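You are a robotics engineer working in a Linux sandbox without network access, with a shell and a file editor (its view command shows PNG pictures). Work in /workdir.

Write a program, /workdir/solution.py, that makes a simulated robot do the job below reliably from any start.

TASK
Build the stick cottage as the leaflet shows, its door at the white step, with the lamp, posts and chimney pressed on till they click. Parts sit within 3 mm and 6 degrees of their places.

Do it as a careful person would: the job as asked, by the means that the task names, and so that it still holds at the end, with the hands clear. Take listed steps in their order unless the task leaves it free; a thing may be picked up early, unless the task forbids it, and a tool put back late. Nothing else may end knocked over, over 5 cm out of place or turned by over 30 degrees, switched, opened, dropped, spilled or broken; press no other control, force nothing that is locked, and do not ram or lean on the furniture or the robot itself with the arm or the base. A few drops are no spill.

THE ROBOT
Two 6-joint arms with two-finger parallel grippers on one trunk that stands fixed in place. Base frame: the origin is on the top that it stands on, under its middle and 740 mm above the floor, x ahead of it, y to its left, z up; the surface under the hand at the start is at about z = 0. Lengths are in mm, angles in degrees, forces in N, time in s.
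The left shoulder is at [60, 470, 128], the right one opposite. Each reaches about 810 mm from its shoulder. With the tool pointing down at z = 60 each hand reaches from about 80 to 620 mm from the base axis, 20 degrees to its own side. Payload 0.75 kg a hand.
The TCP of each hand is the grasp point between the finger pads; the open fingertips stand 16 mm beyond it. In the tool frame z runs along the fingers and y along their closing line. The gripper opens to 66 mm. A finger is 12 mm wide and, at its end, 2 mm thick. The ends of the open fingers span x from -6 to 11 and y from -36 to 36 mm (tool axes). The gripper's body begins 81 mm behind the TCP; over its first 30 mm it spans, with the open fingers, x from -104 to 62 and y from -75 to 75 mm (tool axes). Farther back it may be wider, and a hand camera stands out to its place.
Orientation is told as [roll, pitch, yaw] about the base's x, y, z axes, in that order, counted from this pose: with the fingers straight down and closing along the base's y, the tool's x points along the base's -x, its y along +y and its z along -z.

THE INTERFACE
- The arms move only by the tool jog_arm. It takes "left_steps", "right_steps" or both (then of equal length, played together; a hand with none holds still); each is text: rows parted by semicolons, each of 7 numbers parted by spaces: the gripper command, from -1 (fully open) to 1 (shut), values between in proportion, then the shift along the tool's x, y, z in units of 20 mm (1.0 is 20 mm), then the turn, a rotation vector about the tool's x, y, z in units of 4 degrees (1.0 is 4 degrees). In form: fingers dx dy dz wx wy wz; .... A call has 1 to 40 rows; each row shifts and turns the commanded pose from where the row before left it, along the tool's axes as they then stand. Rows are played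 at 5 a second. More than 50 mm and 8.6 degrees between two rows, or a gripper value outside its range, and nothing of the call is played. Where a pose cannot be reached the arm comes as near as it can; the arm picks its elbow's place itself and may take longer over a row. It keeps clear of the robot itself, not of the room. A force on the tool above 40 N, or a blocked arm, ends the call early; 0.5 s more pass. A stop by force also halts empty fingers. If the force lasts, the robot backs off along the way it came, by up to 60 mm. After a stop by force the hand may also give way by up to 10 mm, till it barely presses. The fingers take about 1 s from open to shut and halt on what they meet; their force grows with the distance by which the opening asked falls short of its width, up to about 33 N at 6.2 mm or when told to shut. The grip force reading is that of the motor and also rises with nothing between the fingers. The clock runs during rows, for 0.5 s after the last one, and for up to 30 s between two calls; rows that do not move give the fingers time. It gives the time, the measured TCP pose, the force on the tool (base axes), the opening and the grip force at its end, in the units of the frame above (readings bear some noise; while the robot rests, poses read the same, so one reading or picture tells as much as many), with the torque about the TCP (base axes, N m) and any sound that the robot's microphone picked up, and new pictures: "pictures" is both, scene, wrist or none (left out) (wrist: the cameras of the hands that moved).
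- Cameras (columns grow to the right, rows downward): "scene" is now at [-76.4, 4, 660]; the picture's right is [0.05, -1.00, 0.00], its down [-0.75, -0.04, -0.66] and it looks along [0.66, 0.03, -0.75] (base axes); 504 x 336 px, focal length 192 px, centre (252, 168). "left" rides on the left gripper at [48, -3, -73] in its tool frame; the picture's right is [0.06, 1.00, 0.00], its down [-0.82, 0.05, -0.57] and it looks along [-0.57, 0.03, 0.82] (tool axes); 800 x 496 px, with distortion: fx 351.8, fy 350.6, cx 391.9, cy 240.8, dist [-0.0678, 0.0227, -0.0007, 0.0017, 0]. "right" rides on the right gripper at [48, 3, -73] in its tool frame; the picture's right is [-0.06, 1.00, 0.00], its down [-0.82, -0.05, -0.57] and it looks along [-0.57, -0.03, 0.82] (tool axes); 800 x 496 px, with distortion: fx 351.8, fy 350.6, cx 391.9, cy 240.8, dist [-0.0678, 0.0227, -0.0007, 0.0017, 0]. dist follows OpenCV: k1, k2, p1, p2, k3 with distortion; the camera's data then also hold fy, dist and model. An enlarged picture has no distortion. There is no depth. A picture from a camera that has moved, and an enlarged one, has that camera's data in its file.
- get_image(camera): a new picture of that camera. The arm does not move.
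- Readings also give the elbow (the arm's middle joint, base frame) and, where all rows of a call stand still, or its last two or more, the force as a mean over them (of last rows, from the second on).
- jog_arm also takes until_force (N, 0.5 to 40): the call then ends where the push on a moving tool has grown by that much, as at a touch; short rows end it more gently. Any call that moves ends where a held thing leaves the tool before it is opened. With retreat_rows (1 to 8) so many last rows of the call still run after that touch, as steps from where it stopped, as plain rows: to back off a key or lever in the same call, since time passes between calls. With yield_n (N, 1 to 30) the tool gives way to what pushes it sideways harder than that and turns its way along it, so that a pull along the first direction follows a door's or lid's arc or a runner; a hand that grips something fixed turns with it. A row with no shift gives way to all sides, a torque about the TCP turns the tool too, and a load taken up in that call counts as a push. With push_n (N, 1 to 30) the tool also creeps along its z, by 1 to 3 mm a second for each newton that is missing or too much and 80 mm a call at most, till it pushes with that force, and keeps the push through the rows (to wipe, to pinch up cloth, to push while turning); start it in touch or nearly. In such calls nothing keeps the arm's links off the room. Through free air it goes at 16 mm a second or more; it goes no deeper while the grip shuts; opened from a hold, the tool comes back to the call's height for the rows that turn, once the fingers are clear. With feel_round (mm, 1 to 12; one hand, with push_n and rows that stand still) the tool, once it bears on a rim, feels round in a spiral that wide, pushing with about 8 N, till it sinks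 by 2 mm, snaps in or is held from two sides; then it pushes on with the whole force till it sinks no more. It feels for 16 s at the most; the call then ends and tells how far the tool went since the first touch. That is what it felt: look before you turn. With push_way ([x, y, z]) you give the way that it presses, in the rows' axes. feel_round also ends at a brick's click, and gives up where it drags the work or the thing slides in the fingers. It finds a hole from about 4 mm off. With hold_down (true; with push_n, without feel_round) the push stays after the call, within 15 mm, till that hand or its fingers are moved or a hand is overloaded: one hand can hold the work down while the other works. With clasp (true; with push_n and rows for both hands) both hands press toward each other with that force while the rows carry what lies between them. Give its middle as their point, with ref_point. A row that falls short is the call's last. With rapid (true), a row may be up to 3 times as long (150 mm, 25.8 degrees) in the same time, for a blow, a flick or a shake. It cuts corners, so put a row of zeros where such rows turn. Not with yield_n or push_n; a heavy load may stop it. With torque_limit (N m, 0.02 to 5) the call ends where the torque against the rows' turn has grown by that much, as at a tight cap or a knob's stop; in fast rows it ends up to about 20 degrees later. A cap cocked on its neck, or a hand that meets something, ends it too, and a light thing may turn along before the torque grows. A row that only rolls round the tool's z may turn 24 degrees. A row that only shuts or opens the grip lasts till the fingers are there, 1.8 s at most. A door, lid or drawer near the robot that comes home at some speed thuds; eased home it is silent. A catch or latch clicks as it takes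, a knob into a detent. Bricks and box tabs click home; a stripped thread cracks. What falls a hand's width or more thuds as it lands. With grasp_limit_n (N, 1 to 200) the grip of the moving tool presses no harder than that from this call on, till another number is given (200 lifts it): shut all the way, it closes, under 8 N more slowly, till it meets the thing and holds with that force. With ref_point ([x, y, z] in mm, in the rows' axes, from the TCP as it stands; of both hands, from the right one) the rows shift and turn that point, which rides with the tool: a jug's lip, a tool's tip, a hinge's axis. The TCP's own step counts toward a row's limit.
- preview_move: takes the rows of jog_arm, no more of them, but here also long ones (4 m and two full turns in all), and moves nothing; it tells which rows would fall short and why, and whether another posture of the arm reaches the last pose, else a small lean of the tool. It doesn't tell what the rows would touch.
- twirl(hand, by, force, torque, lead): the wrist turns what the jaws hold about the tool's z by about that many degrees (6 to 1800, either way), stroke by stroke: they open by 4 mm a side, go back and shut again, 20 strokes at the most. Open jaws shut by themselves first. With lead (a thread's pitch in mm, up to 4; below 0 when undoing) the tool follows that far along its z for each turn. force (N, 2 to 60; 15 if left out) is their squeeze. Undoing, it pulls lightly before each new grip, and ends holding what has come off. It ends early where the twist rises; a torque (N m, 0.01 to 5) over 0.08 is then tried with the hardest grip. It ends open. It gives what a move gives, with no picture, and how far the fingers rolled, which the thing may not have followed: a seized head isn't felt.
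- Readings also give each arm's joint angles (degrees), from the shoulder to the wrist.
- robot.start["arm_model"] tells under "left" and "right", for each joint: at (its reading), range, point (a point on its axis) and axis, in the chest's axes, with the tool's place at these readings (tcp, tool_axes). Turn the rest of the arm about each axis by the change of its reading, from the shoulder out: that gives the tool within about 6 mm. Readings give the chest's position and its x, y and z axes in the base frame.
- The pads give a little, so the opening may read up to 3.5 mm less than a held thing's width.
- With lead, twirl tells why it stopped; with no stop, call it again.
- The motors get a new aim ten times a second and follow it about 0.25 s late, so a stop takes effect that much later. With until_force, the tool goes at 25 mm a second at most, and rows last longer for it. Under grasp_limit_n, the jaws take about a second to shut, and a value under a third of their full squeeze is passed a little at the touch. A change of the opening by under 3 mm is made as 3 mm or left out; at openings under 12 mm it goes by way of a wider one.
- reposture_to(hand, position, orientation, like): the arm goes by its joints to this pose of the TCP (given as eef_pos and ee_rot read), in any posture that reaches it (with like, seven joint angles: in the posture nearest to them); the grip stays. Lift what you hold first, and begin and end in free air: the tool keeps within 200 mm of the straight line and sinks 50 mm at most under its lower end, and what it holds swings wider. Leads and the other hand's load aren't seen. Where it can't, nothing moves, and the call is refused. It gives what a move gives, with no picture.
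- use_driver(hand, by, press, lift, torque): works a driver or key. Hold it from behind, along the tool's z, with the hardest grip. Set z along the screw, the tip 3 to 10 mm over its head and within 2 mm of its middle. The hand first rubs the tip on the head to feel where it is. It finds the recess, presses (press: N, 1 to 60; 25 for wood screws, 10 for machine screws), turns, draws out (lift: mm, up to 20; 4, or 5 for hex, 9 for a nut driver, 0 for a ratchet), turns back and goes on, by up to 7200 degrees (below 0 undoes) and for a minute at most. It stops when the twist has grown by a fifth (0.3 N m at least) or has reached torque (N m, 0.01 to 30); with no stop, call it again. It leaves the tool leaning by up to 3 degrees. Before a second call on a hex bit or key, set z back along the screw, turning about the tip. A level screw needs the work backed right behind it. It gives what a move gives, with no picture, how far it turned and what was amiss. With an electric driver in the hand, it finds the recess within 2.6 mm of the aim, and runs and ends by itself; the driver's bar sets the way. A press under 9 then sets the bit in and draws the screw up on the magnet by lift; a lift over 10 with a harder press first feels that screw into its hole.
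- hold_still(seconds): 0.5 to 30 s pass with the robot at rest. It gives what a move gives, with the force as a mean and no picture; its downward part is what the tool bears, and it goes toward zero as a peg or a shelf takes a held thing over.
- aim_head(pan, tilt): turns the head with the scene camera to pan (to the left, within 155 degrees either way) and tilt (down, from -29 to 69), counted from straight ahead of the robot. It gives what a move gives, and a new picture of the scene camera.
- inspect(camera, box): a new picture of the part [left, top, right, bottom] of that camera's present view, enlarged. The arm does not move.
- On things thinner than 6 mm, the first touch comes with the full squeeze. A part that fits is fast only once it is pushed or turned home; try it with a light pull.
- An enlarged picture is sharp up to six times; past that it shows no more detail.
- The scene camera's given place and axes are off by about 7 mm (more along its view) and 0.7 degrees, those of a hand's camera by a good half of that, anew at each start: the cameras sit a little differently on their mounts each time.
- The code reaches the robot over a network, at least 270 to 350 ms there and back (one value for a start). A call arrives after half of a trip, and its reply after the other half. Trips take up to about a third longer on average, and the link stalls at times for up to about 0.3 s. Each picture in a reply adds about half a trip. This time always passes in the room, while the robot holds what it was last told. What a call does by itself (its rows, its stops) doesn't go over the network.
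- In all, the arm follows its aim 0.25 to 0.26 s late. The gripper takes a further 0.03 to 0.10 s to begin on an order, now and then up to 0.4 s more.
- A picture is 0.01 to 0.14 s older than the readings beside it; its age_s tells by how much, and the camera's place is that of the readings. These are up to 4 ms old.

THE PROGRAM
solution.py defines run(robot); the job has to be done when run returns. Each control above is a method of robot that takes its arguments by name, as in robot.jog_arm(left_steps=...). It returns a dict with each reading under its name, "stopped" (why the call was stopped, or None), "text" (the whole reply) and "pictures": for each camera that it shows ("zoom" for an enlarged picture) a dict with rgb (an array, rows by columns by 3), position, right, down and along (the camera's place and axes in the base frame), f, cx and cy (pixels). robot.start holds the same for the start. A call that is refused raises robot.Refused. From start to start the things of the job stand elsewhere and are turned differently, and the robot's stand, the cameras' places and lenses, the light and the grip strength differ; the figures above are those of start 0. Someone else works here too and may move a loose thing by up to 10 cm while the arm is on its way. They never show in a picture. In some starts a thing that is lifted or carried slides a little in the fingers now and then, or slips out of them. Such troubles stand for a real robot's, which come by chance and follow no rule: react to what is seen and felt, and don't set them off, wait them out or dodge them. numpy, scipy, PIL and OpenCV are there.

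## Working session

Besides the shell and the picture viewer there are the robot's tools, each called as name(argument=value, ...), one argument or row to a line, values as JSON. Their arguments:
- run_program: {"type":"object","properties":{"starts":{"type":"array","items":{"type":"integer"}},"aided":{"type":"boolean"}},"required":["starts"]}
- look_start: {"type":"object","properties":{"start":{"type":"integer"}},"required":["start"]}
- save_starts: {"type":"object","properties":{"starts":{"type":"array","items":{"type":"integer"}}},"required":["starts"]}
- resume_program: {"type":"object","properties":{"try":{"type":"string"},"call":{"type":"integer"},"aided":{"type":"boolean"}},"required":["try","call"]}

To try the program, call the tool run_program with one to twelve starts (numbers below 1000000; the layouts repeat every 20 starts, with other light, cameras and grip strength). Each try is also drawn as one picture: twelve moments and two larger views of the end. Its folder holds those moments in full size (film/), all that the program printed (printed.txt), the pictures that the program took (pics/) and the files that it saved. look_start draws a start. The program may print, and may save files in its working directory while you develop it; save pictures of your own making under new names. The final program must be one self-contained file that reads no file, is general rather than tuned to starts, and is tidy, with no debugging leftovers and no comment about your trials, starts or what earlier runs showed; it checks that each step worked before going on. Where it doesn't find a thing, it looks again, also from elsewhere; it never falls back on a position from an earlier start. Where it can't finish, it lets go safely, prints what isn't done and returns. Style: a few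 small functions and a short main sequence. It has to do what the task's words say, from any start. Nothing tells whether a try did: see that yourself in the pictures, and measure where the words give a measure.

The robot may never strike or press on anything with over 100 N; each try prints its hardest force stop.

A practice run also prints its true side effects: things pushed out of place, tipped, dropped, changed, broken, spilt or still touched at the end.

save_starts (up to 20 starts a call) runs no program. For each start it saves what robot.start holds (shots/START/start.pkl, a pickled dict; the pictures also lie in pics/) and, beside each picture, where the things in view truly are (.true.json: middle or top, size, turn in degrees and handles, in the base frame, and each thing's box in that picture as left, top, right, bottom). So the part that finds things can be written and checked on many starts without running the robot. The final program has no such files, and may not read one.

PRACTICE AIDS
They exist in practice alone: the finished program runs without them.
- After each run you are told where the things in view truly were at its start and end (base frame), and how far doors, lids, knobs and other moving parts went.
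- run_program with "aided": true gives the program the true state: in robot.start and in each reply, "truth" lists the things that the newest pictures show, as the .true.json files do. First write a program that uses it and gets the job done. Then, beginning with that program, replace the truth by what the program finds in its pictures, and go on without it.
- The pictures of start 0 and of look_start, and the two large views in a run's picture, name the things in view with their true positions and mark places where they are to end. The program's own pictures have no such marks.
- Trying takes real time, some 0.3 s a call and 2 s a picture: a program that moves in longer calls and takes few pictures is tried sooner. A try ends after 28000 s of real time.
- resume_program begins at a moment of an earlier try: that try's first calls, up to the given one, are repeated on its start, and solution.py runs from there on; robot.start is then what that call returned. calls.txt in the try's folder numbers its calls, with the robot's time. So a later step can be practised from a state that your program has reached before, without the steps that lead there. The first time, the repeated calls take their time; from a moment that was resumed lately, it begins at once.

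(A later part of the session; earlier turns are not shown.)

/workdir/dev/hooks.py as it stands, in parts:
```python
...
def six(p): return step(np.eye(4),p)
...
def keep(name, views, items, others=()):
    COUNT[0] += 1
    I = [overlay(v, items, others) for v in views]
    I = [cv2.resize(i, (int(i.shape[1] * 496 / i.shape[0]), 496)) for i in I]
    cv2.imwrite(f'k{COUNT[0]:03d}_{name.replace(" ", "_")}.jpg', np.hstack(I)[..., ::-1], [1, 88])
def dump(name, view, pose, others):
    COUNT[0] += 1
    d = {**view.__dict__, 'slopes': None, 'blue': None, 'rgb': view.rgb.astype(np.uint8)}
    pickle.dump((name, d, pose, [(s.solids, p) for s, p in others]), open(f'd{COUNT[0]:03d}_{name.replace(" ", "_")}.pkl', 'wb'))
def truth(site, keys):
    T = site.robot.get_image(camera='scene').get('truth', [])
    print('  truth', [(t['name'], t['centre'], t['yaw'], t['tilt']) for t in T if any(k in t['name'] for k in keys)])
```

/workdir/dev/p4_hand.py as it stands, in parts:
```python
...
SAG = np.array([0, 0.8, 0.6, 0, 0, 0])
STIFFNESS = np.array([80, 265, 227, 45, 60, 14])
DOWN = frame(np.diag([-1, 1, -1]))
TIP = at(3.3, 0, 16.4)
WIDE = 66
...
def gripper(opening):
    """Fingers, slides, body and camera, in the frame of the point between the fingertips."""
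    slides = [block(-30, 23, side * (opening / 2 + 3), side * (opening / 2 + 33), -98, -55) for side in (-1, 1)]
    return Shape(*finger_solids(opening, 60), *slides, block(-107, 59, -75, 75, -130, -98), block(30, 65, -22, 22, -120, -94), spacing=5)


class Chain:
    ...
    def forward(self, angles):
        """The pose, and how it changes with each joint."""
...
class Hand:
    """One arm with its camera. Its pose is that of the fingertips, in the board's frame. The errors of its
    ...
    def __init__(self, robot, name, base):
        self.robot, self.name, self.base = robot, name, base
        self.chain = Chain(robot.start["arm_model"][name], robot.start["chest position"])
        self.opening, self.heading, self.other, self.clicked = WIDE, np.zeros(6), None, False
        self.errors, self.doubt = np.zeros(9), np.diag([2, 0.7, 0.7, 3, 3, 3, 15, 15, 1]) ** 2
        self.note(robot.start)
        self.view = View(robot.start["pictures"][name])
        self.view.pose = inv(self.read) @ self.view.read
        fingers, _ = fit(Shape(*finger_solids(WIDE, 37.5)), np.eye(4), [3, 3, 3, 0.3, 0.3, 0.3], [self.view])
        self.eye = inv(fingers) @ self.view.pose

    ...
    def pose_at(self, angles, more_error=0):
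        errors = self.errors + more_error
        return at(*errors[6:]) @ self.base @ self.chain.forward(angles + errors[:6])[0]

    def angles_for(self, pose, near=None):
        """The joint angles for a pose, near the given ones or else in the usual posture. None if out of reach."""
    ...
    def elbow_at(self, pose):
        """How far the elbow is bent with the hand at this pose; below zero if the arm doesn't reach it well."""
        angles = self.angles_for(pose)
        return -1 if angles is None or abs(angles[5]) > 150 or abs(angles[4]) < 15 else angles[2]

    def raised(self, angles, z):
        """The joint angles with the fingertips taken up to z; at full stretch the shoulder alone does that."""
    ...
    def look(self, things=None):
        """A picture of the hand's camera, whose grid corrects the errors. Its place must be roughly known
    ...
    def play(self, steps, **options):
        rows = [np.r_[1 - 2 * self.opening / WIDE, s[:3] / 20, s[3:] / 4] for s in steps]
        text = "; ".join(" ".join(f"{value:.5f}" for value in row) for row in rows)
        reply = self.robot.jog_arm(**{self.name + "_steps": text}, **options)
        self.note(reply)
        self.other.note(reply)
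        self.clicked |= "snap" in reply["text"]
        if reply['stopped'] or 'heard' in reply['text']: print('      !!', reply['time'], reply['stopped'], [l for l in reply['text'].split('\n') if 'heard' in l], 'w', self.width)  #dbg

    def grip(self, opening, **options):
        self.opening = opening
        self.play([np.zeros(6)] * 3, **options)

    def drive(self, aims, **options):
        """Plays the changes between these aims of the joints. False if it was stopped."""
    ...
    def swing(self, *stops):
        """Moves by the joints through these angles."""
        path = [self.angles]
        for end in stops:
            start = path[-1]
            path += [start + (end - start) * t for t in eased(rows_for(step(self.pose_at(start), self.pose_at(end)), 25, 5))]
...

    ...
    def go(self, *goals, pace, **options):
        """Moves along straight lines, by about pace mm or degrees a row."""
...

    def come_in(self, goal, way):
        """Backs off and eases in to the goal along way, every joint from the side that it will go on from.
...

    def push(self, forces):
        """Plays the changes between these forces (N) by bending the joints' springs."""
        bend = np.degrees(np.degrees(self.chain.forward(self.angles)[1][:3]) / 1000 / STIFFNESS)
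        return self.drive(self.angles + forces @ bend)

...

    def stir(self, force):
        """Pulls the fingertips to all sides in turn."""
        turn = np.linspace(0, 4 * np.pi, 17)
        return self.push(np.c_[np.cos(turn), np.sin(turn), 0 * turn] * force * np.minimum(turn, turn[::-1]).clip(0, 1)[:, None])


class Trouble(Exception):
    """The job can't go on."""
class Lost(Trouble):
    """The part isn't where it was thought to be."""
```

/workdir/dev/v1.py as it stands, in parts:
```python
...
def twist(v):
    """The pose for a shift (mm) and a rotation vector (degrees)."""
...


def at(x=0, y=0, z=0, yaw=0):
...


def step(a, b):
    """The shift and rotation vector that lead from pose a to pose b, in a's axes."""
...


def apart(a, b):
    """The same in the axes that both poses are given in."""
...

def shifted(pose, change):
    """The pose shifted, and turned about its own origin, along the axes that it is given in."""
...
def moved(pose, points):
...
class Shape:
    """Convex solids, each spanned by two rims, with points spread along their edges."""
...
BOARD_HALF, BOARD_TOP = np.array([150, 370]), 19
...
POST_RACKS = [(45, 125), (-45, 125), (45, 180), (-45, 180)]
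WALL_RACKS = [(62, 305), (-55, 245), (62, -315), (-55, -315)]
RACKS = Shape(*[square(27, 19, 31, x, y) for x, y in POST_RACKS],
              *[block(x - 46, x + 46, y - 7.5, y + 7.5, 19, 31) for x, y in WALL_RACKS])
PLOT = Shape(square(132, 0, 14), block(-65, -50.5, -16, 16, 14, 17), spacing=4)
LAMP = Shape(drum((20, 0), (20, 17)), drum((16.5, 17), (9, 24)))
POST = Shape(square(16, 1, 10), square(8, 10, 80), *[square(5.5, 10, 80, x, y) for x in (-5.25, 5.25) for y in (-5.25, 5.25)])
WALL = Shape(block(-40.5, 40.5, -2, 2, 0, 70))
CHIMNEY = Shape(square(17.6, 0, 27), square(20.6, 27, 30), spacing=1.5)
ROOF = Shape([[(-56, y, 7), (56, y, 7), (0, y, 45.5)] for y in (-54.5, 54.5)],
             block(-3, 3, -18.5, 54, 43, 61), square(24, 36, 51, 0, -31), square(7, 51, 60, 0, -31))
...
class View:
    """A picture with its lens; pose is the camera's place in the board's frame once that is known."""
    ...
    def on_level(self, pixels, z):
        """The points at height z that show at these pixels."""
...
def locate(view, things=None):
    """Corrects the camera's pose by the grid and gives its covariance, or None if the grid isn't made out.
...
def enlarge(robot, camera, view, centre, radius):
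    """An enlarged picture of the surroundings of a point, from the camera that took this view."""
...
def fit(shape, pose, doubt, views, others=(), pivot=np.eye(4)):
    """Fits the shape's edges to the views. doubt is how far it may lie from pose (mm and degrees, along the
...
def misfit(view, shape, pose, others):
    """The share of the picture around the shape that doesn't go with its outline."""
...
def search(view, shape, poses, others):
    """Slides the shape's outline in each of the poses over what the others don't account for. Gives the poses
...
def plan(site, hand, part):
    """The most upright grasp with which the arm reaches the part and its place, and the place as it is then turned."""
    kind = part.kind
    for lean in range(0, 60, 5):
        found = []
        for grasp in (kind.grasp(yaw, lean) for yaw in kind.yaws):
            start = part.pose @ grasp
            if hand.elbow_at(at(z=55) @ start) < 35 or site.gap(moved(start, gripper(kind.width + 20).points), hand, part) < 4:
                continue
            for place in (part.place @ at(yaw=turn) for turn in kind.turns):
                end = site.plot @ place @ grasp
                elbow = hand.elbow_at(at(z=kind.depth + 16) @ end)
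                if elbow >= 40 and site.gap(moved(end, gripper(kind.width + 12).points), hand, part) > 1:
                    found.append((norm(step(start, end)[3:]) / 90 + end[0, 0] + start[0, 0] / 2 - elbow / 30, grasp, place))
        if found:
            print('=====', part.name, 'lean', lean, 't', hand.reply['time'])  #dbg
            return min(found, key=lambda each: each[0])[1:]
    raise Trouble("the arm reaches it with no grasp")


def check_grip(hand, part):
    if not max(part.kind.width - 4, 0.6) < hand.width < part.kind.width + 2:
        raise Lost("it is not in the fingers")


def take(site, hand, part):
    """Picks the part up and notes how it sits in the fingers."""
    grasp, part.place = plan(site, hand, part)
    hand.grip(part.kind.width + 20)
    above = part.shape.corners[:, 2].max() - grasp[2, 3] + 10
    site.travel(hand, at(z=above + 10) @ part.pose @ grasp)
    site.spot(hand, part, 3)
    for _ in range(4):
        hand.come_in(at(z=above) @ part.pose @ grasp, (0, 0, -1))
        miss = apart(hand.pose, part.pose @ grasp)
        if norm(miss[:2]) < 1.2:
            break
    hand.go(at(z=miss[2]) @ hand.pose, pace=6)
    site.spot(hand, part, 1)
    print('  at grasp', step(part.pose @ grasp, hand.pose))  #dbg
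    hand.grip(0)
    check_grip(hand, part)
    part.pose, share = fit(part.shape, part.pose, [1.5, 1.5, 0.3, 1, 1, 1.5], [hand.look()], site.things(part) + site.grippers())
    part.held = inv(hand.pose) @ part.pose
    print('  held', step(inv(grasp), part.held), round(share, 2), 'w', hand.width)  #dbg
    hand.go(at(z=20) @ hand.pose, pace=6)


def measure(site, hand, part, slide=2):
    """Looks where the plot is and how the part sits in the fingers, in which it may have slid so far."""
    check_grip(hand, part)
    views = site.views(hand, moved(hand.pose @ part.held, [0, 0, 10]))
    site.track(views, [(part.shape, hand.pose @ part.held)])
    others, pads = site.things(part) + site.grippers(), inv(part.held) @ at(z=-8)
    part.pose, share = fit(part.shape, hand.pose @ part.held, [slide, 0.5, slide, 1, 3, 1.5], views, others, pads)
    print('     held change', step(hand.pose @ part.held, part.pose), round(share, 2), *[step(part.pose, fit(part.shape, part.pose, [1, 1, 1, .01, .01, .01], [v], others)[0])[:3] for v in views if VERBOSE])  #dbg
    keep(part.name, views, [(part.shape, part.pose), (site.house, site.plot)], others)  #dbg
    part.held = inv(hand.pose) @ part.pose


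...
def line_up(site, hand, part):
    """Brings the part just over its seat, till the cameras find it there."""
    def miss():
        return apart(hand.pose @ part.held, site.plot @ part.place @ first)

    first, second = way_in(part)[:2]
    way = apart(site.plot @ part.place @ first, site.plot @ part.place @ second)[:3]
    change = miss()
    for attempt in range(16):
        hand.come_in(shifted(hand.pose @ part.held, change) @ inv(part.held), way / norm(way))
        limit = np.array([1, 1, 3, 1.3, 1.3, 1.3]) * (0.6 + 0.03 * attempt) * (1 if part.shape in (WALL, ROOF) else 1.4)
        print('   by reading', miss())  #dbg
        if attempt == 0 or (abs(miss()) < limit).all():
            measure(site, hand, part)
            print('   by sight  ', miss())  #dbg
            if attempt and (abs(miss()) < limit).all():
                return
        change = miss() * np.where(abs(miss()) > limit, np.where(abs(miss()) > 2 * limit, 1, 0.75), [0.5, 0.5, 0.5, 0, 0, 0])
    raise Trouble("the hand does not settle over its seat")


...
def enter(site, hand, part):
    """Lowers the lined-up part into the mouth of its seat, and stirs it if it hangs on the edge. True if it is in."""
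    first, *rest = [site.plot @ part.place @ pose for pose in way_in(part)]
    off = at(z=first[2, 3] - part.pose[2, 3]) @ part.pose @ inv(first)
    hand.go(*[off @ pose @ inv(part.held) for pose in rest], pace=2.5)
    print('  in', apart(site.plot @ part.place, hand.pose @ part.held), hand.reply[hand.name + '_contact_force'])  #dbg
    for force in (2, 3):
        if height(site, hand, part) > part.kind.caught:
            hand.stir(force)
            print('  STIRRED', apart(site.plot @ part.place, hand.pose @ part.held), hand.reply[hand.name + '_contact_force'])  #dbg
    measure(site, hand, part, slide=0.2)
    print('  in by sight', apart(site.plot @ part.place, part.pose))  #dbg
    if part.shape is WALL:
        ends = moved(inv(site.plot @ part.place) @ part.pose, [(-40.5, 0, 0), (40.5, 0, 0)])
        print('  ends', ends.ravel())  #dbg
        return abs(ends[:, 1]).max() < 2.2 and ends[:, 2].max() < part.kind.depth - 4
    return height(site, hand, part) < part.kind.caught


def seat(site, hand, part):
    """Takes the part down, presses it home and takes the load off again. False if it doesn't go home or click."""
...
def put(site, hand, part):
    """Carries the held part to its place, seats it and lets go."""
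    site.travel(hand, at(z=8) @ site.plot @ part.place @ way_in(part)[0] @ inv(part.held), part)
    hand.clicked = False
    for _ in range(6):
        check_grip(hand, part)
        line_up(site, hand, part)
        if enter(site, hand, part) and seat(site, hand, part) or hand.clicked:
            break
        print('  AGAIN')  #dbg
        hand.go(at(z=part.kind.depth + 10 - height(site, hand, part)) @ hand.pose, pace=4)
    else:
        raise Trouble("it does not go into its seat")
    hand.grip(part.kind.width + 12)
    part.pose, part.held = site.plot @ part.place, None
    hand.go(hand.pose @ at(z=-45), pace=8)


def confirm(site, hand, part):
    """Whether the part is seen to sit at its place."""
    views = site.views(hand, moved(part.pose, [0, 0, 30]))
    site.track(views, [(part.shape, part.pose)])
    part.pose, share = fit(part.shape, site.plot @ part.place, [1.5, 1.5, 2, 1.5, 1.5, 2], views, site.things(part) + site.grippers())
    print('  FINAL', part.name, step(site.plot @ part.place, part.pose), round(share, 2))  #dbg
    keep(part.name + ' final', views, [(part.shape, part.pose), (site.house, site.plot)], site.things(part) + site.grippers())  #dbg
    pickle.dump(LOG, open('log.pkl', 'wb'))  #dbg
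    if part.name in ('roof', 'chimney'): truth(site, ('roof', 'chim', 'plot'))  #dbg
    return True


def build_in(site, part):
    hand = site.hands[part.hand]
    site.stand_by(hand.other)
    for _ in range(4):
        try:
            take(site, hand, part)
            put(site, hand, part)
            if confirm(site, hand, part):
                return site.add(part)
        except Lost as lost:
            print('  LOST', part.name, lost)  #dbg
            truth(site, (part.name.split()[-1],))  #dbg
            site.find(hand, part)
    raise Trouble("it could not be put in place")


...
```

View /tmp/a.jpg

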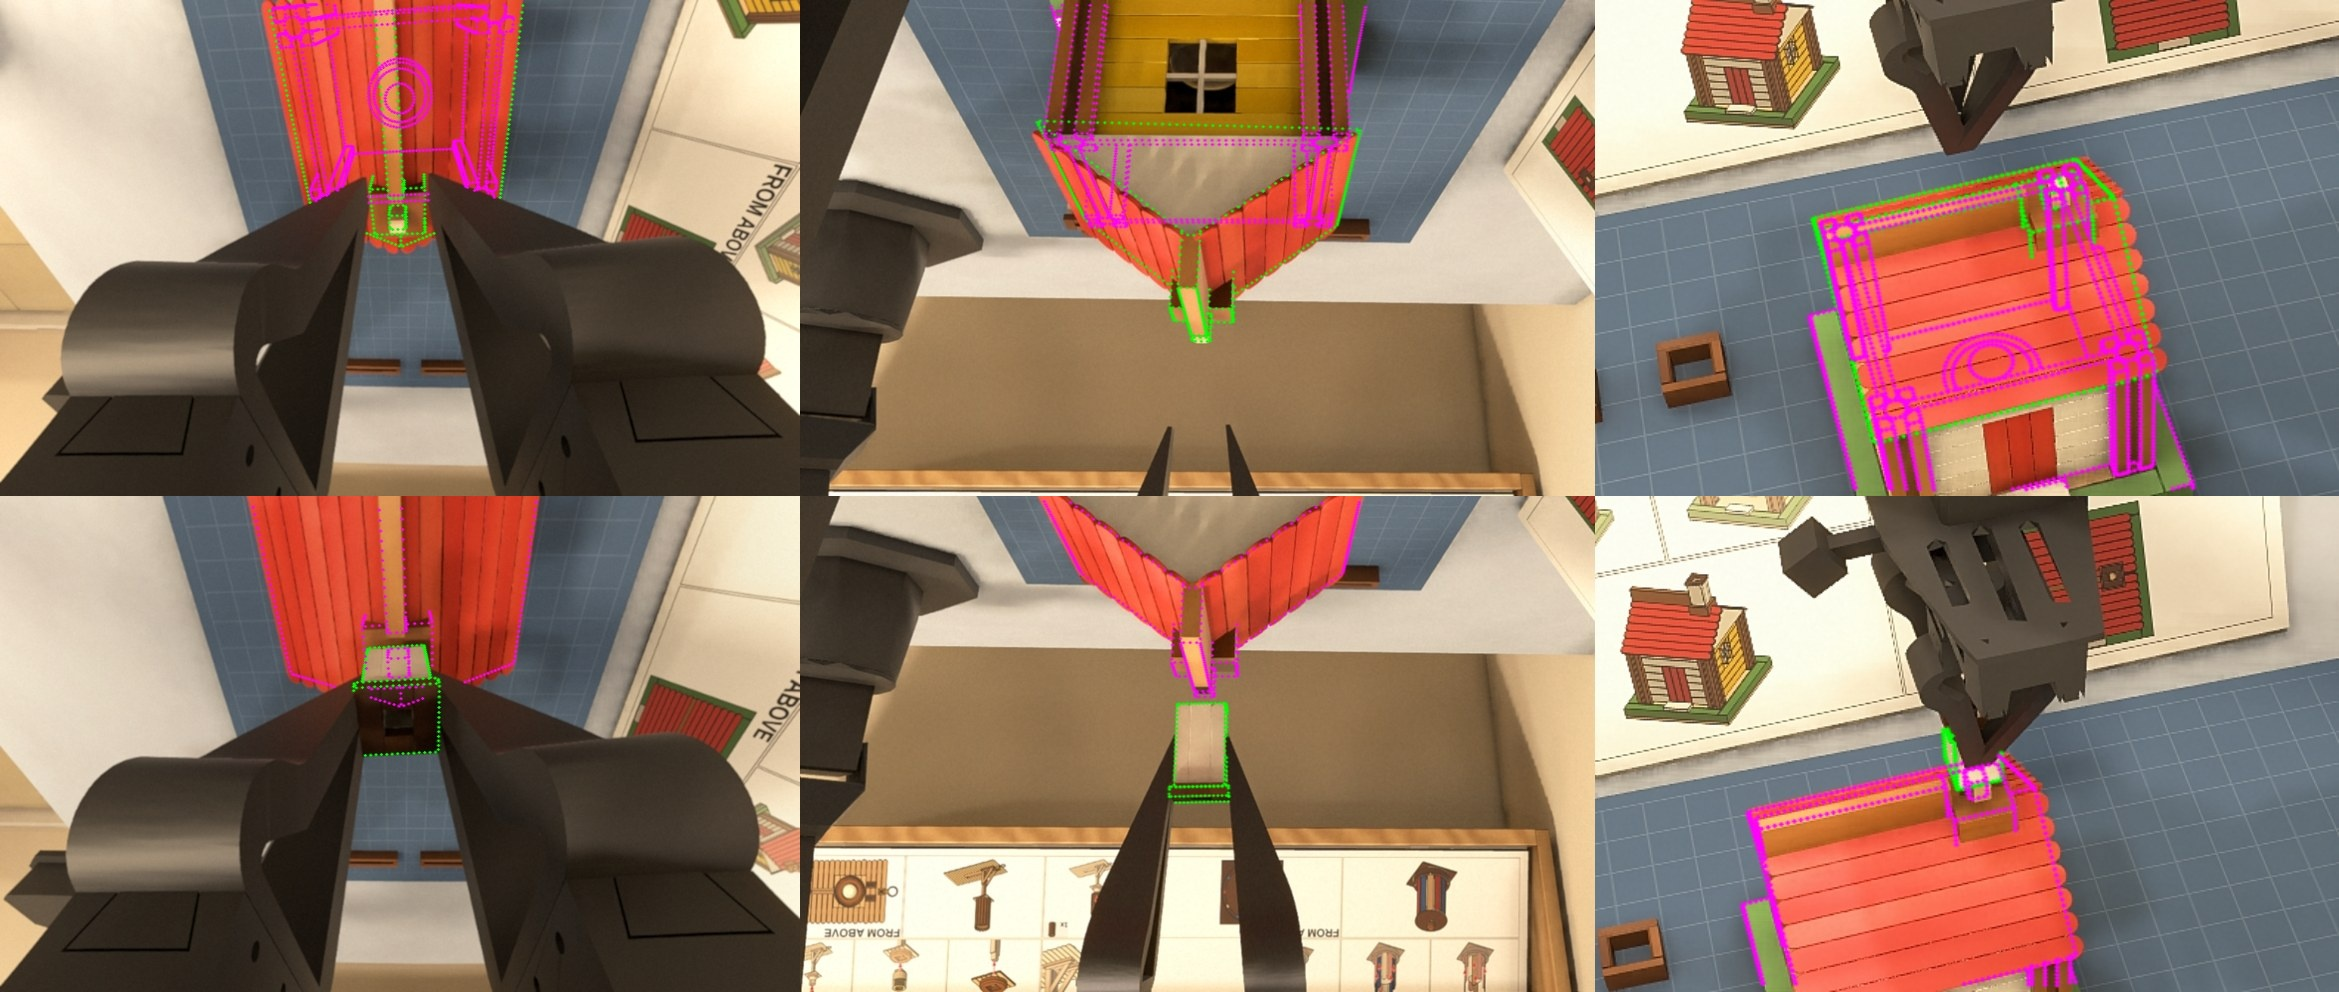

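```bash
cd /workdir; df -h . | tail -1; python3 - <<'E'
p='dev/p4_hand.py'; s=open(p).read()
s=s.replace("""STIFFNESS = np.array([80, 265, 227, 45, 60, 14])
""","""STIFFNESS = np.array([80, 265, 227, 45, 60, 14])
FRICTION = np.array([0.42, 2.8, 1.3, 0.12, 0.21, 0.08])
""")
s=s.replace("self.opening, self.heading, self.other, self.clicked = WIDE, np.zeros(6), None, False","self.opening, self.heading, self.other, self.clicks = WIDE, np.zeros(6), None, 0")
s=s.replace("""        self.clicked |= "snap" in reply["text"]
""","""        self.clicks += reply["text"].count("snap") - reply["text"].count("pop")
""")
a=s.index("    def push(self, forces):"); b=s.index("    def stir(")
s=s[:a]+'''    def felt(self):
        """The force on the fingertips that goes best with the joints' torques; those with little friction count most."""
        slope = np.degrees(self.chain.forward(self.angles)[1])
        force, torque = self.reply[self.name + "_contact_force"], self.reply[self.name + "_torque"]
        torque = torque - np.cross(self.read[:3, :3] @ TIP[:3, 3] / 1000, force)
        torques = force @ slope[:3] / 1000 + torque @ slope[3:]
        return np.linalg.lstsq((slope[:3] / 1000 / FRICTION).T, torques / FRICTION, rcond=None)[0]

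    def push(self, forces):
        """Plays the changes between these forces (N) by bending the joints' springs."""
        bend = np.degrees(np.degrees(self.chain.forward(self.angles)[1][:3]) / 1000 / STIFFNESS)
        return self.drive(self.angles + forces @ bend)

    def press(self, start, end):
        """Changes the downward push from start to end (N), and takes out the sideways push that has built up."""
        return self.push(np.linspace([0, 0, -start], [*self.felt()[:2].clip(-3, 3), -end], 3))

'''+s[b:]
open(p,'w').write(s)

p='dev/hooks.py'; s=open(p).read()
s+='''def pack(view):
    return {**{k: view.__dict__[k] for k in ('focal', 'lens', 'dist', 'pose')}, 'rgb': cv2.imencode('.jpg', view.rgb.astype(np.uint8), [1, 96])[1]}
SETS = []
def collect(tag, site, part, views):
    SETS.append(dict(tag=tag, name=part.name, views=[pack(v) for v in views], pose=part.pose, base=part.base.name, plot=site.plot.pose,
                     parts=[(p.name, p.pose) for p in site.parts], built=list(site.built), hands=[(h.name, round(h.width), h.pose) for h in site.hands.values()], grasp=part.grasp, hand=part.hand))
    if tag == 'final': pickle.dump(SETS, open('sets.pkl', 'wb'))
'''
open(p,'w').write(s)
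E
cat > dev/p5_site.py <<'E'


# ---------------------------------------------------------------- the kit and the site

class Kind:
    """How a kind of part is held and put in: the point and the width that the fingers take, how far their tips
    reach past it, the turn after which it looks the same, how deep it goes into its seat, the height under which
    the seat has surely caught it, and if it clicks."""

    def __init__(self, shape, point, width, reach, same, depth, caught, clicks=False, across=0):
        self.shape, self.width, self.depth, self.caught, self.clicks = shape, width, depth, caught, clicks
        self.turns, self.point, self.reach = range(0, 360, same), point, reach
        self.yaws = range(across, 360, min(same, 180))

    def grasp(self, yaw, lean):
        return at(*self.point, yaw) @ twist([0, 0, 0, 0, -lean, 0]) @ DOWN @ at(z=self.reach)


class Part:
    """pose is where it is; place is where it goes, seen from the part that is its base."""

    def __init__(self, name, kind, hand, start, base=None, place=None):
        self.name, self.kind, self.shape, self.hand = name, kind, kind.shape, hand
        self.pose, self.base, self.place = at(*start, BOARD_TOP), base, place
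        self.grasp = self.held = None

    @property
    def goal(self):
        return self.base.pose @ self.place


def kit():
    """The plot, and then the parts in the leaflet's order."""
    lamp = Kind(LAMP, (0, 0, 12.5), 40, 5, same=30, depth=5, caught=8, clicks=True)
    post = Kind(POST, (0, 0, 64), 16, 8, same=90, depth=10, caught=5.5, clicks=True)
    wall = Kind(WALL, (0, 0, 58), 4, 8, same=180, depth=70, caught=64)
    door = Kind(WALL, (0, 0, 58), 4, 8, same=360, depth=70, caught=64)
    cover = Kind(ROOF, (0, 5, 54), 6, 5, same=360, depth=7, caught=4, across=90)
    stack = Kind(CHIMNEY, (0, 0, 18), 18, 8, same=90, depth=9, caught=5, clicks=True)
    corners = {"back right": (45, -45), "front right": (-45, -45), "back left": (45, 45), "front left": (-45, 45)}
    plot = Part("plot", Kind(PLOT, None, 0, 0, same=360, depth=0, caught=0), None, (0, 0))
    roof = Part("roof", cover, "right", (45, -195), plot, at(0, 0, 75.5))
    return [plot,
            Part("lamp", lamp, "right", (-90, -150), plot, at(0, 0, 14)),
            *[Part(name + " post", post, "left", rack, plot, at(*corners[name], 4)) for name, rack in zip(corners, POST_RACKS)],
            Part("plain wall", wall, "left", WALL_RACKS[0], plot, at(45, 0, 14, -90)),
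            Part("left window wall", wall, "left", WALL_RACKS[1], plot, at(0, 45, 14)),
            Part("right window wall", wall, "right", WALL_RACKS[2], plot, at(0, -45, 14, 180)),
            Part("door wall", door, "right", WALL_RACKS[3], plot, at(-45, 0, 14, 90)),
            roof,
            Part("chimney", stack, "right", (-90, -235), roof, at(0, -31, 50.5))]


def find_board(scene):
    """The board's place in the base frame, roughly: the rectangle around the largest patch of blue."""
    patches = cv2.connectedComponents(cv2.dilate(scene.blue.astype(np.uint8), np.ones((15, 15))))[1] * scene.blue
    pixels = np.argwhere(patches == 1 + np.bincount(patches.ravel())[1:].argmax())[:, ::-1]
    middle, _, yaw = cv2.minAreaRect(scene.on_level(pixels, BOARD_TOP)[:, :2].astype(np.float32))
    return at(*middle, 0, (yaw + 45) % 90 - 45)


class Site:
    """What stands where on the board, and the cameras and hands around it."""

    def __init__(self, robot):
        self.robot, self.parts = robot, kit()
        self.plot, *self.todo = self.parts
        self.built = []  #dbg
        self.scene = View(robot.start["pictures"]["scene"])
        board = find_board(self.scene)
        self.scene.pose = inv(board) @ self.scene.read
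        self.hands = {name: Hand(robot, name, inv(board)) for name in ("left", "right")}
        self.hands["left"].other, self.hands["right"].other = self.hands["right"], self.hands["left"]
        for hand in self.hands.values():
            hand.look(self.things())
        for hand in self.hands.values():
            self.stand_by(hand)
            hand.look(self.things())
        closer = enlarge(robot, "scene", self.scene, self.plot.pose[:3, 3], 150)
        ok = locate(closer, self.things()) is not None  #dbg
        print('scene', ok, step(self.scene.pose, closer.pose))  #dbg
        self.scene.pose = closer.pose

    def things(self, but=None):
        return [(RACKS, at())] + [(part.shape, part.pose) for part in self.parts if part is not but]

    def grippers(self, but=None):
        return [(gripper(round(hand.width)), hand.pose) for hand in self.hands.values() if hand is not but]

    def gap(self, points, hand, part=None):
        """How far the points are from the board, the other hand and all things but this part."""
        return min(points[:, 2].min() - BOARD_TOP, *[shape.gap(pose, points) for shape, pose in self.things(part) + self.grippers(hand)])

    def travel(self, hand, goal, part=None):
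        """Goes up, across and down to the goal, high enough to clear everything with this part in the hand."""
        points = gripper(round(hand.width)).points
        if part:
            points = np.vstack([points, moved(part.held, part.shape.points)])
        end = hand.angles_for(goal)
        if end is None:
            raise Trouble(f"the {hand.name} arm does not reach that far")
        for z in range(90, 300, 8):
            across = np.linspace(hand.raised(hand.angles, z), hand.raised(end, z), 25)
            swept = (moved(hand.pose_at(angles), points) for angles in across)
            if all(each[:, 2].min() > 85 and self.gap(each, hand, part) > 12 for each in swept):
                break
        else: print('      no clear way')  #dbg
        return hand.swing(across[0], across[-1], end)

    def stand_by(self, hand):
        """Parks a hand on its own side, from where its camera watches the plot."""
        side = 1 if hand.name == "left" else -1
        post = at(0, 280 * side, 150, -90 * side) @ twist([0, 0, 0, 0, -20, 0]) @ DOWN
        if norm(step(hand.pose, post)) > 20:
            self.travel(hand, post)
            hand.grip(WIDE)
            hand.look()

    def views(self, hand, centre):
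        """Pictures of a point from the working hand, the other hand and the head."""
        hand.other.view.pose = hand.other.pose @ hand.other.eye
        return [hand.look(), enlarge(self.robot, hand.other.name, hand.other.view, centre, 95),
                enlarge(self.robot, "scene", self.scene, centre, 95)]

    def track(self, part, views):
        """Follows the plot or the roof, which slide at a touch."""
        others, fits = self.things(part) + self.grippers(), []
        for doubt in (2, 5):
            fits.append(fit(part.shape, part.pose, [doubt, doubt, 0.01, 0.01, 0.01, 1.5], views, others))
            if fits[-1][1] > 0.5:
                break
        part.pose, share = max(fits, key=lambda each: each[1])
        print('     plot', part.name, six(part.pose)[[0, 1, 5]], len(fits), round(share, 2))  #dbg
        return share

    def spot(self, hand, part, doubt):
        """Measures a part that lies before the hand's camera."""
        view, others = hand.look(), self.things(part) + self.grippers()
        pose, share = fit(part.shape, part.pose, [doubt, doubt, 0.3, 0.5, 0.5, doubt], [view], others)
        wrong = misfit(view, part.shape, pose, others)
        print('  seen', step(part.pose, pose), round(share, 2), round(wrong, 3))  #dbg
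        if share < 0.33 or wrong > 0.05:
            raise Lost("it is not where it was")
        part.pose = pose
        collect('spot', self, part, [view])  #dbg

    def find(self, hand, part):
        """Looks for a part over the board around its last place, with the hand out of the way."""
        self.stand_by(hand)
        view = enlarge(self.robot, "scene", self.scene, part.pose[:3, 3], 170)
        others = self.things(part) + self.grippers()
        turns = [part.pose @ at(yaw=yaw) for yaw in range(0, part.kind.turns.step, 15)]
        fits = [fit(part.shape, pose, [3, 3, 0.01, 0.01, 0.01, 5], [view, hand.look()], others) for pose in search(view, part.shape, turns, others)]
        print('  find', [(six(p)[[0, 1, 5]], round(s, 2)) for p, s in fits])  #dbg
        if not fits:
            raise Trouble("it is nowhere to be seen")
        part.pose = max(fits, key=lambda each: each[1])[0]

    def add(self, part):
        """From now on the part moves with its base, unless it is to bear another."""
        self.todo.remove(part)
        self.built.append((part.name, part.place))  #dbg
        if all(other.base is not part for other in self.todo):
            self.parts.remove(part)
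            part.base.shape = Shape(*part.base.shape.solids, *[moved(part.place, solid) for solid in part.shape.solids])
E
cat > dev/p6_job.py <<'E'


# ---------------------------------------------------------------- the job

def plan(site, hand, part):
    """The most upright grasp with which the arm reaches the part and its place, and the place as it is then turned."""
    kind = part.kind
    for lean in range(0, 60, 5):
        found = []
        for grasp in (kind.grasp(yaw, lean) for yaw in kind.yaws):
            start = part.pose @ grasp
            if hand.elbow_at(at(z=55) @ start) < 35 or site.gap(moved(start, gripper(kind.width + 20).points), hand, part) < 4:
                continue
            for place in (part.place @ at(yaw=turn) for turn in kind.turns):
                end = part.base.pose @ place @ grasp
                elbow = hand.elbow_at(at(z=kind.depth + 16) @ end)
                if elbow >= 40 and site.gap(moved(end, gripper(kind.width + 12).points), hand, part) > 1:
                    found.append((norm(step(start, end)[3:]) / 90 + end[0, 0] + start[0, 0] / 2 - elbow / 30, grasp, place))
        if found:
            print('=====', part.name, 'lean', lean, 't', hand.reply['time'])  #dbg
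            return min(found, key=lambda each: each[0])[1:]
    raise Trouble("the arm reaches it with no grasp")


def check_grip(hand, part):
    if not max(part.kind.width - 4, 0.6) < hand.width < part.kind.width + 2:
        raise Lost("it is not in the fingers")


def take(site, hand, part):
    """Picks the part up and notes how it sits in the fingers."""
    part.grasp, part.place = plan(site, hand, part)
    hand.grip(part.kind.width + 20)
    above = part.shape.corners[:, 2].max() - part.grasp[2, 3] + 10
    site.travel(hand, at(z=above + 10) @ part.pose @ part.grasp)
    site.spot(hand, part, 3)
    for _ in range(4):
        hand.come_in(at(z=above) @ part.pose @ part.grasp, (0, 0, -1))
        miss = apart(hand.pose, part.pose @ part.grasp)
        if norm(miss[:2]) < 1.2:
            break
    hand.go(at(z=miss[2]) @ hand.pose, pace=6)
    site.spot(hand, part, 1)
    print('  at grasp', step(part.pose @ part.grasp, hand.pose))  #dbg
    hand.grip(0)
    check_grip(hand, part)
    part.pose, share = fit(part.shape, part.pose, [1.5, 1.5, 0.3, 1, 1, 1.5], [hand.look()], site.things(part) + site.grippers())
    part.held = inv(hand.pose) @ part.pose
    print('  held', step(inv(part.grasp), part.held), round(share, 2), 'w', hand.width)  #dbg
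    hand.go(at(z=20) @ hand.pose, pace=6)


def measure(site, hand, part, slide=2):
    """Looks where the part's base is, and how the part has slid and turned between the flat pads."""
    check_grip(hand, part)
    part.pose = hand.pose @ part.held
    views = site.views(hand, moved(part.pose, [0, 0, 10]))
    site.track(part.base, views)
    pads = at(z=-part.kind.reach)
    slid = step(pads, part.held @ part.grasp @ pads) * [1, 0.5, 1, 0, 1, 0]
    expected = hand.pose @ pads @ twist(slid) @ inv(part.grasp @ pads)
    others = site.things(part) + site.grippers()
    part.pose, share = fit(part.shape, expected, [slide, 0.5, slide, 0.6, 3, 0.6], views, others, part.grasp @ pads)
    print('     held change', step(hand.pose @ part.held, part.pose), round(share, 2))  #dbg
    keep(part.name, views, [(part.shape, part.pose), (part.base.shape, part.base.pose)], others)  #dbg
    collect('measure' if slide > 1 else 'in', site, part, views)  #dbg
    part.held = inv(hand.pose) @ part.pose


def off_by(hand, part):
    """How far the held part is from its place, by the arm's readings."""
    return apart(part.goal, hand.pose @ part.held)


def way_in(part):
    """The poses through which a part goes into the mouth of its seat. A wall goes in corner by corner."""
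    top = part.goal @ at(z=part.kind.depth)
    if part.shape is not WALL:
        return [top @ at(z=4), top @ at(z=-7)]
    side = 1 if part.held[0, 0] > 0 else -1
    tilted = [top @ twist([side * x, 0, z, 0, side * 5, 0]) @ at(-side * 40.5) for x, z in ((39, 4), (41.2, -8))]
    return [*tilted, top @ at(z=-12)]


def line_up(site, hand, part):
    """Brings the part just over its seat, till the cameras find it there."""
    def miss():
        return apart(hand.pose @ part.held, way_in(part)[0])

    way = apart(*way_in(part)[:2])[:3]
    change = miss()
    for attempt in range(16):
        hand.come_in(shifted(hand.pose @ part.held, change) @ inv(part.held), way / norm(way))
        limit = np.array([1, 1, 3, 1.3, 1.3, 1.3]) * (0.6 + 0.03 * attempt) * (1 if part.shape in (WALL, ROOF) else 1.4)
        print('   by reading', miss())  #dbg
        if attempt == 0 or (abs(miss()) < limit).all():
            measure(site, hand, part)
            print('   by sight  ', miss())  #dbg
            if attempt and (abs(miss()) < limit).all():
                return
        change = miss() * np.where(abs(miss()) > limit, np.where(abs(miss()) > 2 * limit, 1, 0.75), [0.5, 0.5, 0.5, 0, 0, 0])
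    raise Trouble("the hand does not settle over its seat")


def enter(site, hand, part):
    """Lowers the lined-up part into the mouth of its seat, and stirs it if it hangs on the edge. True if it is in."""
    first, *rest = way_in(part)
    off = at(z=first[2, 3] - part.pose[2, 3]) @ part.pose @ inv(first)
    hand.go(*[off @ pose @ inv(part.held) for pose in rest], pace=2.5)
    print('  in', off_by(hand, part), hand.felt())  #dbg
    for force in (2, 3):
        if off_by(hand, part)[2] > part.kind.caught:
            hand.stir(force)
            print('  STIRRED', off_by(hand, part), hand.felt())  #dbg
    measure(site, hand, part, slide=0.2)
    print('  in by sight', off_by(hand, part))  #dbg
    if part.shape is WALL:
        ends = moved(inv(part.goal) @ part.pose, [(-40.5, 0, 0), (40.5, 0, 0)])
        print('  ends', ends.ravel())  #dbg
        return abs(ends[:, 1]).max() < 2.2 and ends[:, 2].max() < part.kind.depth - 4
    return off_by(hand, part)[2] < part.kind.caught


def press_home(hand, clicks):
    """Presses straight down, harder and harder, till that many clicks hold; then takes the load off again."""
    force = 0
    while hand.clicks < clicks and force < 35:
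        if not hand.press(force, force + 4.5):
            return
        force += 4.5
        print('  press', force, hand.pose[:3, 3], hand.felt())  #dbg
    while force > 5:
        hand.press(force, max(force - 9, 4.5))
        force = max(force - 9, 4.5)
        print('  ease', force, hand.pose[:3, 3], hand.felt())  #dbg


def put(site, hand, part):
    """Carries the held part to its place, seats it and lets go."""
    site.travel(hand, at(z=8) @ way_in(part)[0] @ inv(part.held), part)
    clicks = hand.clicks + 1
    for _ in range(6):
        check_grip(hand, part)
        line_up(site, hand, part)
        if enter(site, hand, part):
            if part.shape is not ROOF:
                hand.go(part.goal @ at(z=part.shape is WALL) @ inv(part.held), pace=5 if part.shape is WALL else 2.5)
            print('  down', off_by(hand, part), hand.felt())  #dbg
            if part.kind.clicks:
                press_home(hand, clicks)
            elif off_by(hand, part)[2] < 4:
                break
        if hand.clicks >= clicks:
            break
        print('  AGAIN')  #dbg
        hand.go(at(z=part.kind.depth + 10 - off_by(hand, part)[2]) @ hand.pose, pace=4)
    else:
        raise Trouble("it does not go into its seat")
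    hand.grip(part.kind.width + 12)
    part.pose, part.held = part.goal, None
    hand.go(hand.pose @ at(z=-45), pace=8)


def confirm(site, hand, part):
    """Whether the part is seen to sit at its place."""
    views = site.views(hand, moved(part.pose, [0, 0, 30]))
    site.track(part.base, views)
    pose, share = fit(part.shape, part.goal, [1.5, 1.5, 2, 1.5, 1.5, 2], views, site.things(part) + site.grippers())
    print('  FINAL', part.name, step(part.goal, pose), round(share, 2))  #dbg
    part.pose = part.goal
    keep(part.name + ' final', views, [(part.shape, pose), (part.base.shape, part.base.pose)], site.things(part) + site.grippers())  #dbg
    collect('final', site, part, views)  #dbg
    if part.name in ('roof', 'chimney'): truth(site, ('roof', 'chim', 'plot'))  #dbg
    return True


def build_in(site, part):
    hand = site.hands[part.hand]
    site.stand_by(hand.other)
    for _ in range(4):
        try:
            take(site, hand, part)
            put(site, hand, part)
            if confirm(site, hand, part):
                return site.add(part)
        except Lost as lost:
            print('  LOST', part.name, lost)  #dbg
            truth(site, (part.name.split()[-1],))  #dbg
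            site.find(hand, part)
    raise Trouble("it could not be put in place")


def run(robot):
    site = Site(robot)
    try:
        while site.todo:
            build_in(site, site.todo[0])
    except Trouble as trouble:
        print(f"Stopped at the {site.todo[0].name}: {trouble}. Not built in:", ", ".join(part.name for part in site.todo))
    for hand in site.hands.values():
        site.stand_by(hand)
E
python3 - <<'E'
p='/workdir/lg'; s=open(p).read()
s=s.replace("if l.startswith('press'): out+=' p'+l.split()[1]; continue","if l.startswith(('press','ease')):\n            v=[float(x) for x in re.findall(r'-?\\d+\\.\\d*',l)]\n            out+=f' p{v[0]:.0f}'+(f'({v[4]:.1f},{v[5]:.1f})' if abs(v[4])+abs(v[5])>2.5 else '') if l[0]=='p' else ''; continue")
s=s.replace("l.startswith(('seen','FINAL','held'))","l.startswith(('seen','FINAL','held','plot'))").replace("out+=' | '+l[:200]","out+=' | '+(l[:200] if not l.startswith('held') else l.split(']')[1])")
open(p,'w').write(s)
E
./mk; ./py -c "import solution"
```

```text
/dev/vda        252G  3.9G   78G   5% /
```

run_program(
  starts=[15,4],
  aided=true,
)

```text
start 15: the program ran to its end; ended at 987 s after 498 calls; force stops 0; side effects: none; picture: runs/028_start15/film.png
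truly, at the start (base frame, mm): cottage plot middle [214.0, -20.0, 29.0], turned -90.0 degrees; plain wall middle [276.0, 285.0, 54.0], turned 0.0 degrees; window wall middle [159.0, 225.0, 54.0], turned 0.0 degrees; window wall middle [276.0, -335.0, 54.0], turned 0.0 degrees; door wall middle [159.0, -335.0, 54.0], turned 0.0 degrees; cottage roof middle [259.0, -215.0, 50.0], turned -90.0 degrees; battery puck lamp middle [124.0, -170.0, 32.0], turned -90.0 degrees; grooved post middle [169.0, 105.0, 59.0], turned -90.0 degrees; grooved post middle [259.0, 105.0, 59.0], turned -90.0 degrees; grooved post middle [169.0, 160.0, 59.0], turned -90.0 degrees; grooved post middle [259.0, 160.0, 59.0], turned -90.0 degrees; chimney stack middle [124.0, -255.0, 34.0], turned -90.0 degrees; blue craft board middle [214.0, -20.0, 16.0], turned -90.0 degrees; stick cottage leaflet middle [490.0, -65.0, 133.0], turned -92.0 degrees
truly, at the end (base frame, mm): cottage plot middle [210.0, -14.0, 29.0], turned -89.0 degrees; plain wall middle [255.0, -13.0, 68.0], turned -89.0 degrees; window wall middle [209.0, 30.0, 68.0], turned 1.0 degrees; window wall middle [210.0, -59.0, 68.0], turned 1.0 degrees; door wall middle [165.0, -15.0, 68.0], turned 91.0 degrees; cottage roof middle [212.0, -271.0, 51.0], turned -87.0 degrees; battery puck lamp middle [210.0, -14.0, 46.0], turned -88.0 degrees; grooved post middle [165.0, -60.0, 63.0], turned -89.0 degrees; grooved post middle [256.0, -58.0, 63.0], turned -89.0 degrees; grooved post middle [164.0, 30.0, 63.0], turned -90.0 degrees; grooved post middle [254.0, 31.0, 63.0], turned -90.0 degrees; chimney stack middle [214.0, -301.0, 87.0], turned -86.0 degrees; blue craft board middle [214.0, -20.0, 16.0], turned -90.0 degrees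; stick cottage leaflet middle [490.0, -65.0, 133.0], turned -92.0 degrees
]
   by reading [ 1.16 -0.64  1.5   0.13  0.07 -0.07]
   by reading [ 0.02  0.33  2.41  0.23 -0.04  0.12]
     plot roof [ 8.42 -4.44  0.88] 2 0.34
     held change [ 0.04 -0.01  0.08  0.09 -0.01 -0.07] 0.71
   by sight   [ 0.22  0.25  2.32  0.12 -0.04 -0.41]
  in [-0.66  1.04  7.86  0.48 -0.18  0.49] [ 2.28  2.37 11.07]
  STIRRED [-0.81  0.46  7.89  0.49 -0.28  0.29] [-0.32 -3.25  5.73]
  STIRRED [-1.26  0.62  7.9   0.59 -0.38  0.4 ] [ 1.04 -0.59  8.31]
     plot roof [ 7.55 -4.35  1.32] 2 0.3
     held change [-0.   -0.15  0.2  -0.21 -0.03 -0.13] 0.75
  in by sight [-0.63  0.32  8.18  0.38 -0.41 -0.18]
  AGAIN
   by reading [-3.09 -1.78  1.25 -0.34  0.3   0.04]
     plot roof [ 4.69 -4.9   1.05] 2 0.35
     held change [-0.01  0.08 -0.28 -0.14 -0.12  0.11] 0.71
   by sight   [-6.14 -2.43  1.65 -0.19  0.43 -0.32]
   by reading [-0.04  0.1   0.67 -0.13  0.24 -0.33]
     plot roof [ 4.98 -5.54  1.33] 2 0.29
     held change [ 0.   -0.03  0.09  0.02  0.11  0.04] 0.71
   by sight   [ 0.39 -0.44  0.59 -0.15  0.13 -0.09]
  in [-0.46  2.49  7.98  0.86 -0.35  0.1 ] [ 2.57  2.18 11.67]
  STIRRED [-1.35  1.5   7.98  0.87 -0.35  0.01] [-0.19 -2.11  5.72]
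  STIRRED [-1.47  2.6   8.06  1.07 -0.36  0.02] [ 0.07 -0.11 10.13]
     plot roof [ 3.93 -5.5   0.98] 2 0.34
     held change [ 0.   -0.03  0.11  0.01 -0.01  0.03] 0.72
  in by sight [-0.24  2.55  8.2   1.09 -0.37  0.4 ]
  AGAIN
   by reading [-1.93 -2.54  0.3  -0.39  0.46 -0.17]
     plot roof [ 7.07 -4.68  1.41] 2 0.29
     held change [ 0.11  0.05 -0.21 -0.15 -0.02 -0.44] 0.68
   by sight   [ 1.21 -1.82  0.6  -0.24  0.48  0.7 ]
   by reading [-0.07  0.69  0.62 -0.12  0.38  0.7 ]
     plot roof [ 8.25 -4.76  1.65] 2 0.32
     held change [-0.08 -0.07  0.23  0.12 -0.07  0.35] 0.71
   by sight   [ 1.32  0.63  0.29 -0.25  0.44  0.58]
   by reading [ 0.93 -0.26 -1.66 -0.25  0.24  0.71]
   by reading [ 0.49  0.21  1.26 -0.15  0.14  0.67]
     plot roof [ 8.91 -4.58  1.09] 2 0.33
     held change [-0.04 -0.03 -0.01 -0.08  0.04  0.  ] 0.72
   by sight   [ 0.84  0.41  1.23 -0.06  0.11  0.11]
  in [-0.89  0.58  8.16  0.67 -0.32 -0.11] [ 1.63  1.31 11.17]
  STIRRED [-0.86  1.2   8.16  0.88 -0.43 -0.3 ] [ 0.91  1.13 10.96]
  STIRRED [-1.24  0.91  8.08  0.68 -0.43 -0.22] [-1.7  -5.59  4.8 ]
     plot roof [ 8.34 -5.38  0.75] 2 0.29
     held change [-0.02 -0.13  0.09 -0.3   0.26 -0.06] 0.72
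  in by sight [-0.57  1.54  8.17  0.35 -0.16  0.05]
  AGAIN
Stopped at the chimney: it does not go into its seat. Not built in: chimney

start 4: the program ran to its end; ended at 929 s after 501 calls; force stops 0; side effects: none; picture: runs/028_start4/film.png
truly, at the start (base frame, mm): cottage plot middle [364.0, 80.0, 29.0], turned -90.0 degrees; plain wall middle [426.0, 385.0, 54.0], turned 0.0 degrees; window wall middle [309.0, 325.0, 54.0], turned 0.0 degrees; window wall middle [426.0, -235.0, 54.0], turned 0.0 degrees; door wall middle [309.0, -235.0, 54.0], turned 0.0 degrees; cottage roof middle [409.0, -115.0, 50.0], turned -90.0 degrees; battery puck lamp middle [274.0, -70.0, 32.0], turned -90.0 degrees; grooved post middle [319.0, 205.0, 59.0], turned -90.0 degrees; grooved post middle [409.0, 205.0, 59.0], turned -90.0 degrees; grooved post middle [319.0, 260.0, 59.0], turned -90.0 degrees; grooved post middle [409.0, 260.0, 59.0], turned -90.0 degrees; chimney stack middle [274.0, -155.0, 34.0], turned -90.0 degrees; blue craft board middle [364.0, 80.0, 16.0], turned -90.0 degrees; stick cottage leaflet middle [638.0, -18.0, 133.0], turned -89.0 degrees
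truly, at the end (base frame, mm): cottage plot middle [345.0, 69.0, 29.0], turned -84.0 degrees; plain wall middle [390.0, 74.0, 68.0], turned -84.0 degrees; window wall middle [341.0, 114.0, 68.0], turned 6.0 degrees; window wall middle [350.0, 25.0, 68.0], turned 5.0 degrees; door wall middle [301.0, 65.0, 68.0], turned 95.0 degrees; cottage roof middle [363.0, -176.0, 51.0], turned -89.0 degrees; battery puck lamp middle [345.0, 69.0, 46.0], turned -83.0 degrees; grooved post middle [305.0, 20.0, 63.0], turned -84.0 degrees; grooved post middle [395.0, 29.0, 63.0], turned -84.0 degrees; grooved post middle [296.0, 110.0, 63.0], turned -84.0 degrees; grooved post middle [386.0, 119.0, 63.0], turned -85.0 degrees; chimney stack middle [363.0, -206.0, 87.0], turned -88.0 degrees; blue craft board middle [364.0, 80.0, 16.0], turned -90.0 degrees; stick cottage leaflet middle [638.0, -18.0, 133.0], turned -89.0 degrees
7  0.53] 0.72
   by sight   [ 4.5  -3.21 -3.35 -0.04 -0.33 -0.56]
   by reading [-0.15 -0.08 -0.31  0.07 -0.4  -0.39]
     plot roof [ -4.14 -19.04   2.06] 2 0.24
     held change [ 0.06 -0.09  0.12  0.08 -0.1  -0.08] 0.75
   by sight   [ 4.76 -3.42 -0.49 -0.02 -0.3  -1.72]
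   by reading [ 1.14  0.84 -2.42 -0.03 -0.14 -0.65]
   by reading [-0.64 -0.57 -0.92 -0.13 -0.23 -0.59]
     plot roof [ -6.15 -21.93  -0.64] 2 0.29
     held change [ 0.    0.02  0.    0.08 -0.18  0.32] 0.73
   by sight   [-4.02 -3.55 -0.94 -0.23 -0.06 -3.58]
   by reading [-0.02 -0.39  0.05 -0.35 -0.02 -0.12]
     plot roof [ -5.19 -24.23  -1.68] 2 0.29
     held change [ 0.1   0.01 -0.33 -0.44 -0.14 -0.28] 0.66
   by sight   [ 0.25 -2.69  0.58  0.11  0.1  -0.86]
   by reading [ 0.17  0.09  3.19  0.22  0.2  -0.8 ]
   by reading [ 1.49 -0.53 -0.74  0.02  0.21 -1.  ]
   by reading [ 0.03 -0.03  0.9   0.21  0.11 -0.95]
     plot roof [ -5.07 -27.11  -1.56] 2 0.27
     held change [-0.   -0.13  0.23  0.03  0.19 -0.2 ] 0.7
   by sight   [ 0.28 -2.79  0.64  0.18 -0.09 -0.61]
   by reading [-0.81  0.42 -1.8  -0.13 -0.25 -0.28]
     plot roof [ -9.33 -30.01  -1.6 ] 2 0.23
     held change [ 0.01  0.1  -0.09  0.13 -0.13 -0.05] 0.71
   by sight   [-5.13 -2.56 -1.6  -0.24 -0.12 -0.26]
   by reading [ 0.12 -0.11 -0.45 -0.31  0.26 -0.37]
     plot roof [ -1.08 -33.19  -0.77] 2 0.25
     held change [ 0.02 -0.06  0.07  0.1  -0.    0.37] 0.69
   by sight   [ 8.92 -3.17 -0.44 -0.4   0.24  0.09]
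   by reading [-0.11  0.37  1.24 -0.1   0.08  0.11]
     plot roof [  7.8  -24.19   0.51] 2 0.24
     held change [ 0.03 -0.07  0.11 -0.16  0.16 -0.83] 0.7
   by sight   [ 9.44  9.39  1.12  0.05 -0.07  2.21]
   by reading [-0.29 -0.18 -1.35 -0.15 -0.01  0.67]
     plot roof [ 10.13 -26.8    1.42] 2 0.21
     held change [ 0.02  0.51 -0.35  1.33 -0.23  0.38] 0.76
   by sight   [ 2.45 -3.34 -1.14 -1.5   0.22  1.18]
   by reading [ 2.69  0.16 -0.09 -1.3   0.06  0.72]
   by reading [-1.7  -0.57 -0.88 -1.21  0.05  1.3 ]
   by reading [-0.49 -0.15 -1.06 -1.69  0.35  1.14]
     plot roof [  6.4  -19.27   1.15] 2 0.27
     held change [-0.04  0.04 -0.08 -0.03  0.09  0.09] 0.75
   by sight   [-4.34  7.27 -1.07 -1.68  0.27  0.78]
   by reading [ 0.37  0.   -0.47 -1.59  0.31  0.79]
     plot roof [ 11.4  -22.64  -0.94] 2 0.25
     held change [ 0.09  0.06 -0.08  0.09 -0.14 -0.04] 0.72
   by sight   [ 4.14 -3.4  -0.36 -1.67  0.48 -1.24]
Stopped at the chimney: the hand does not settle over its seat. Not built in: chimney
```

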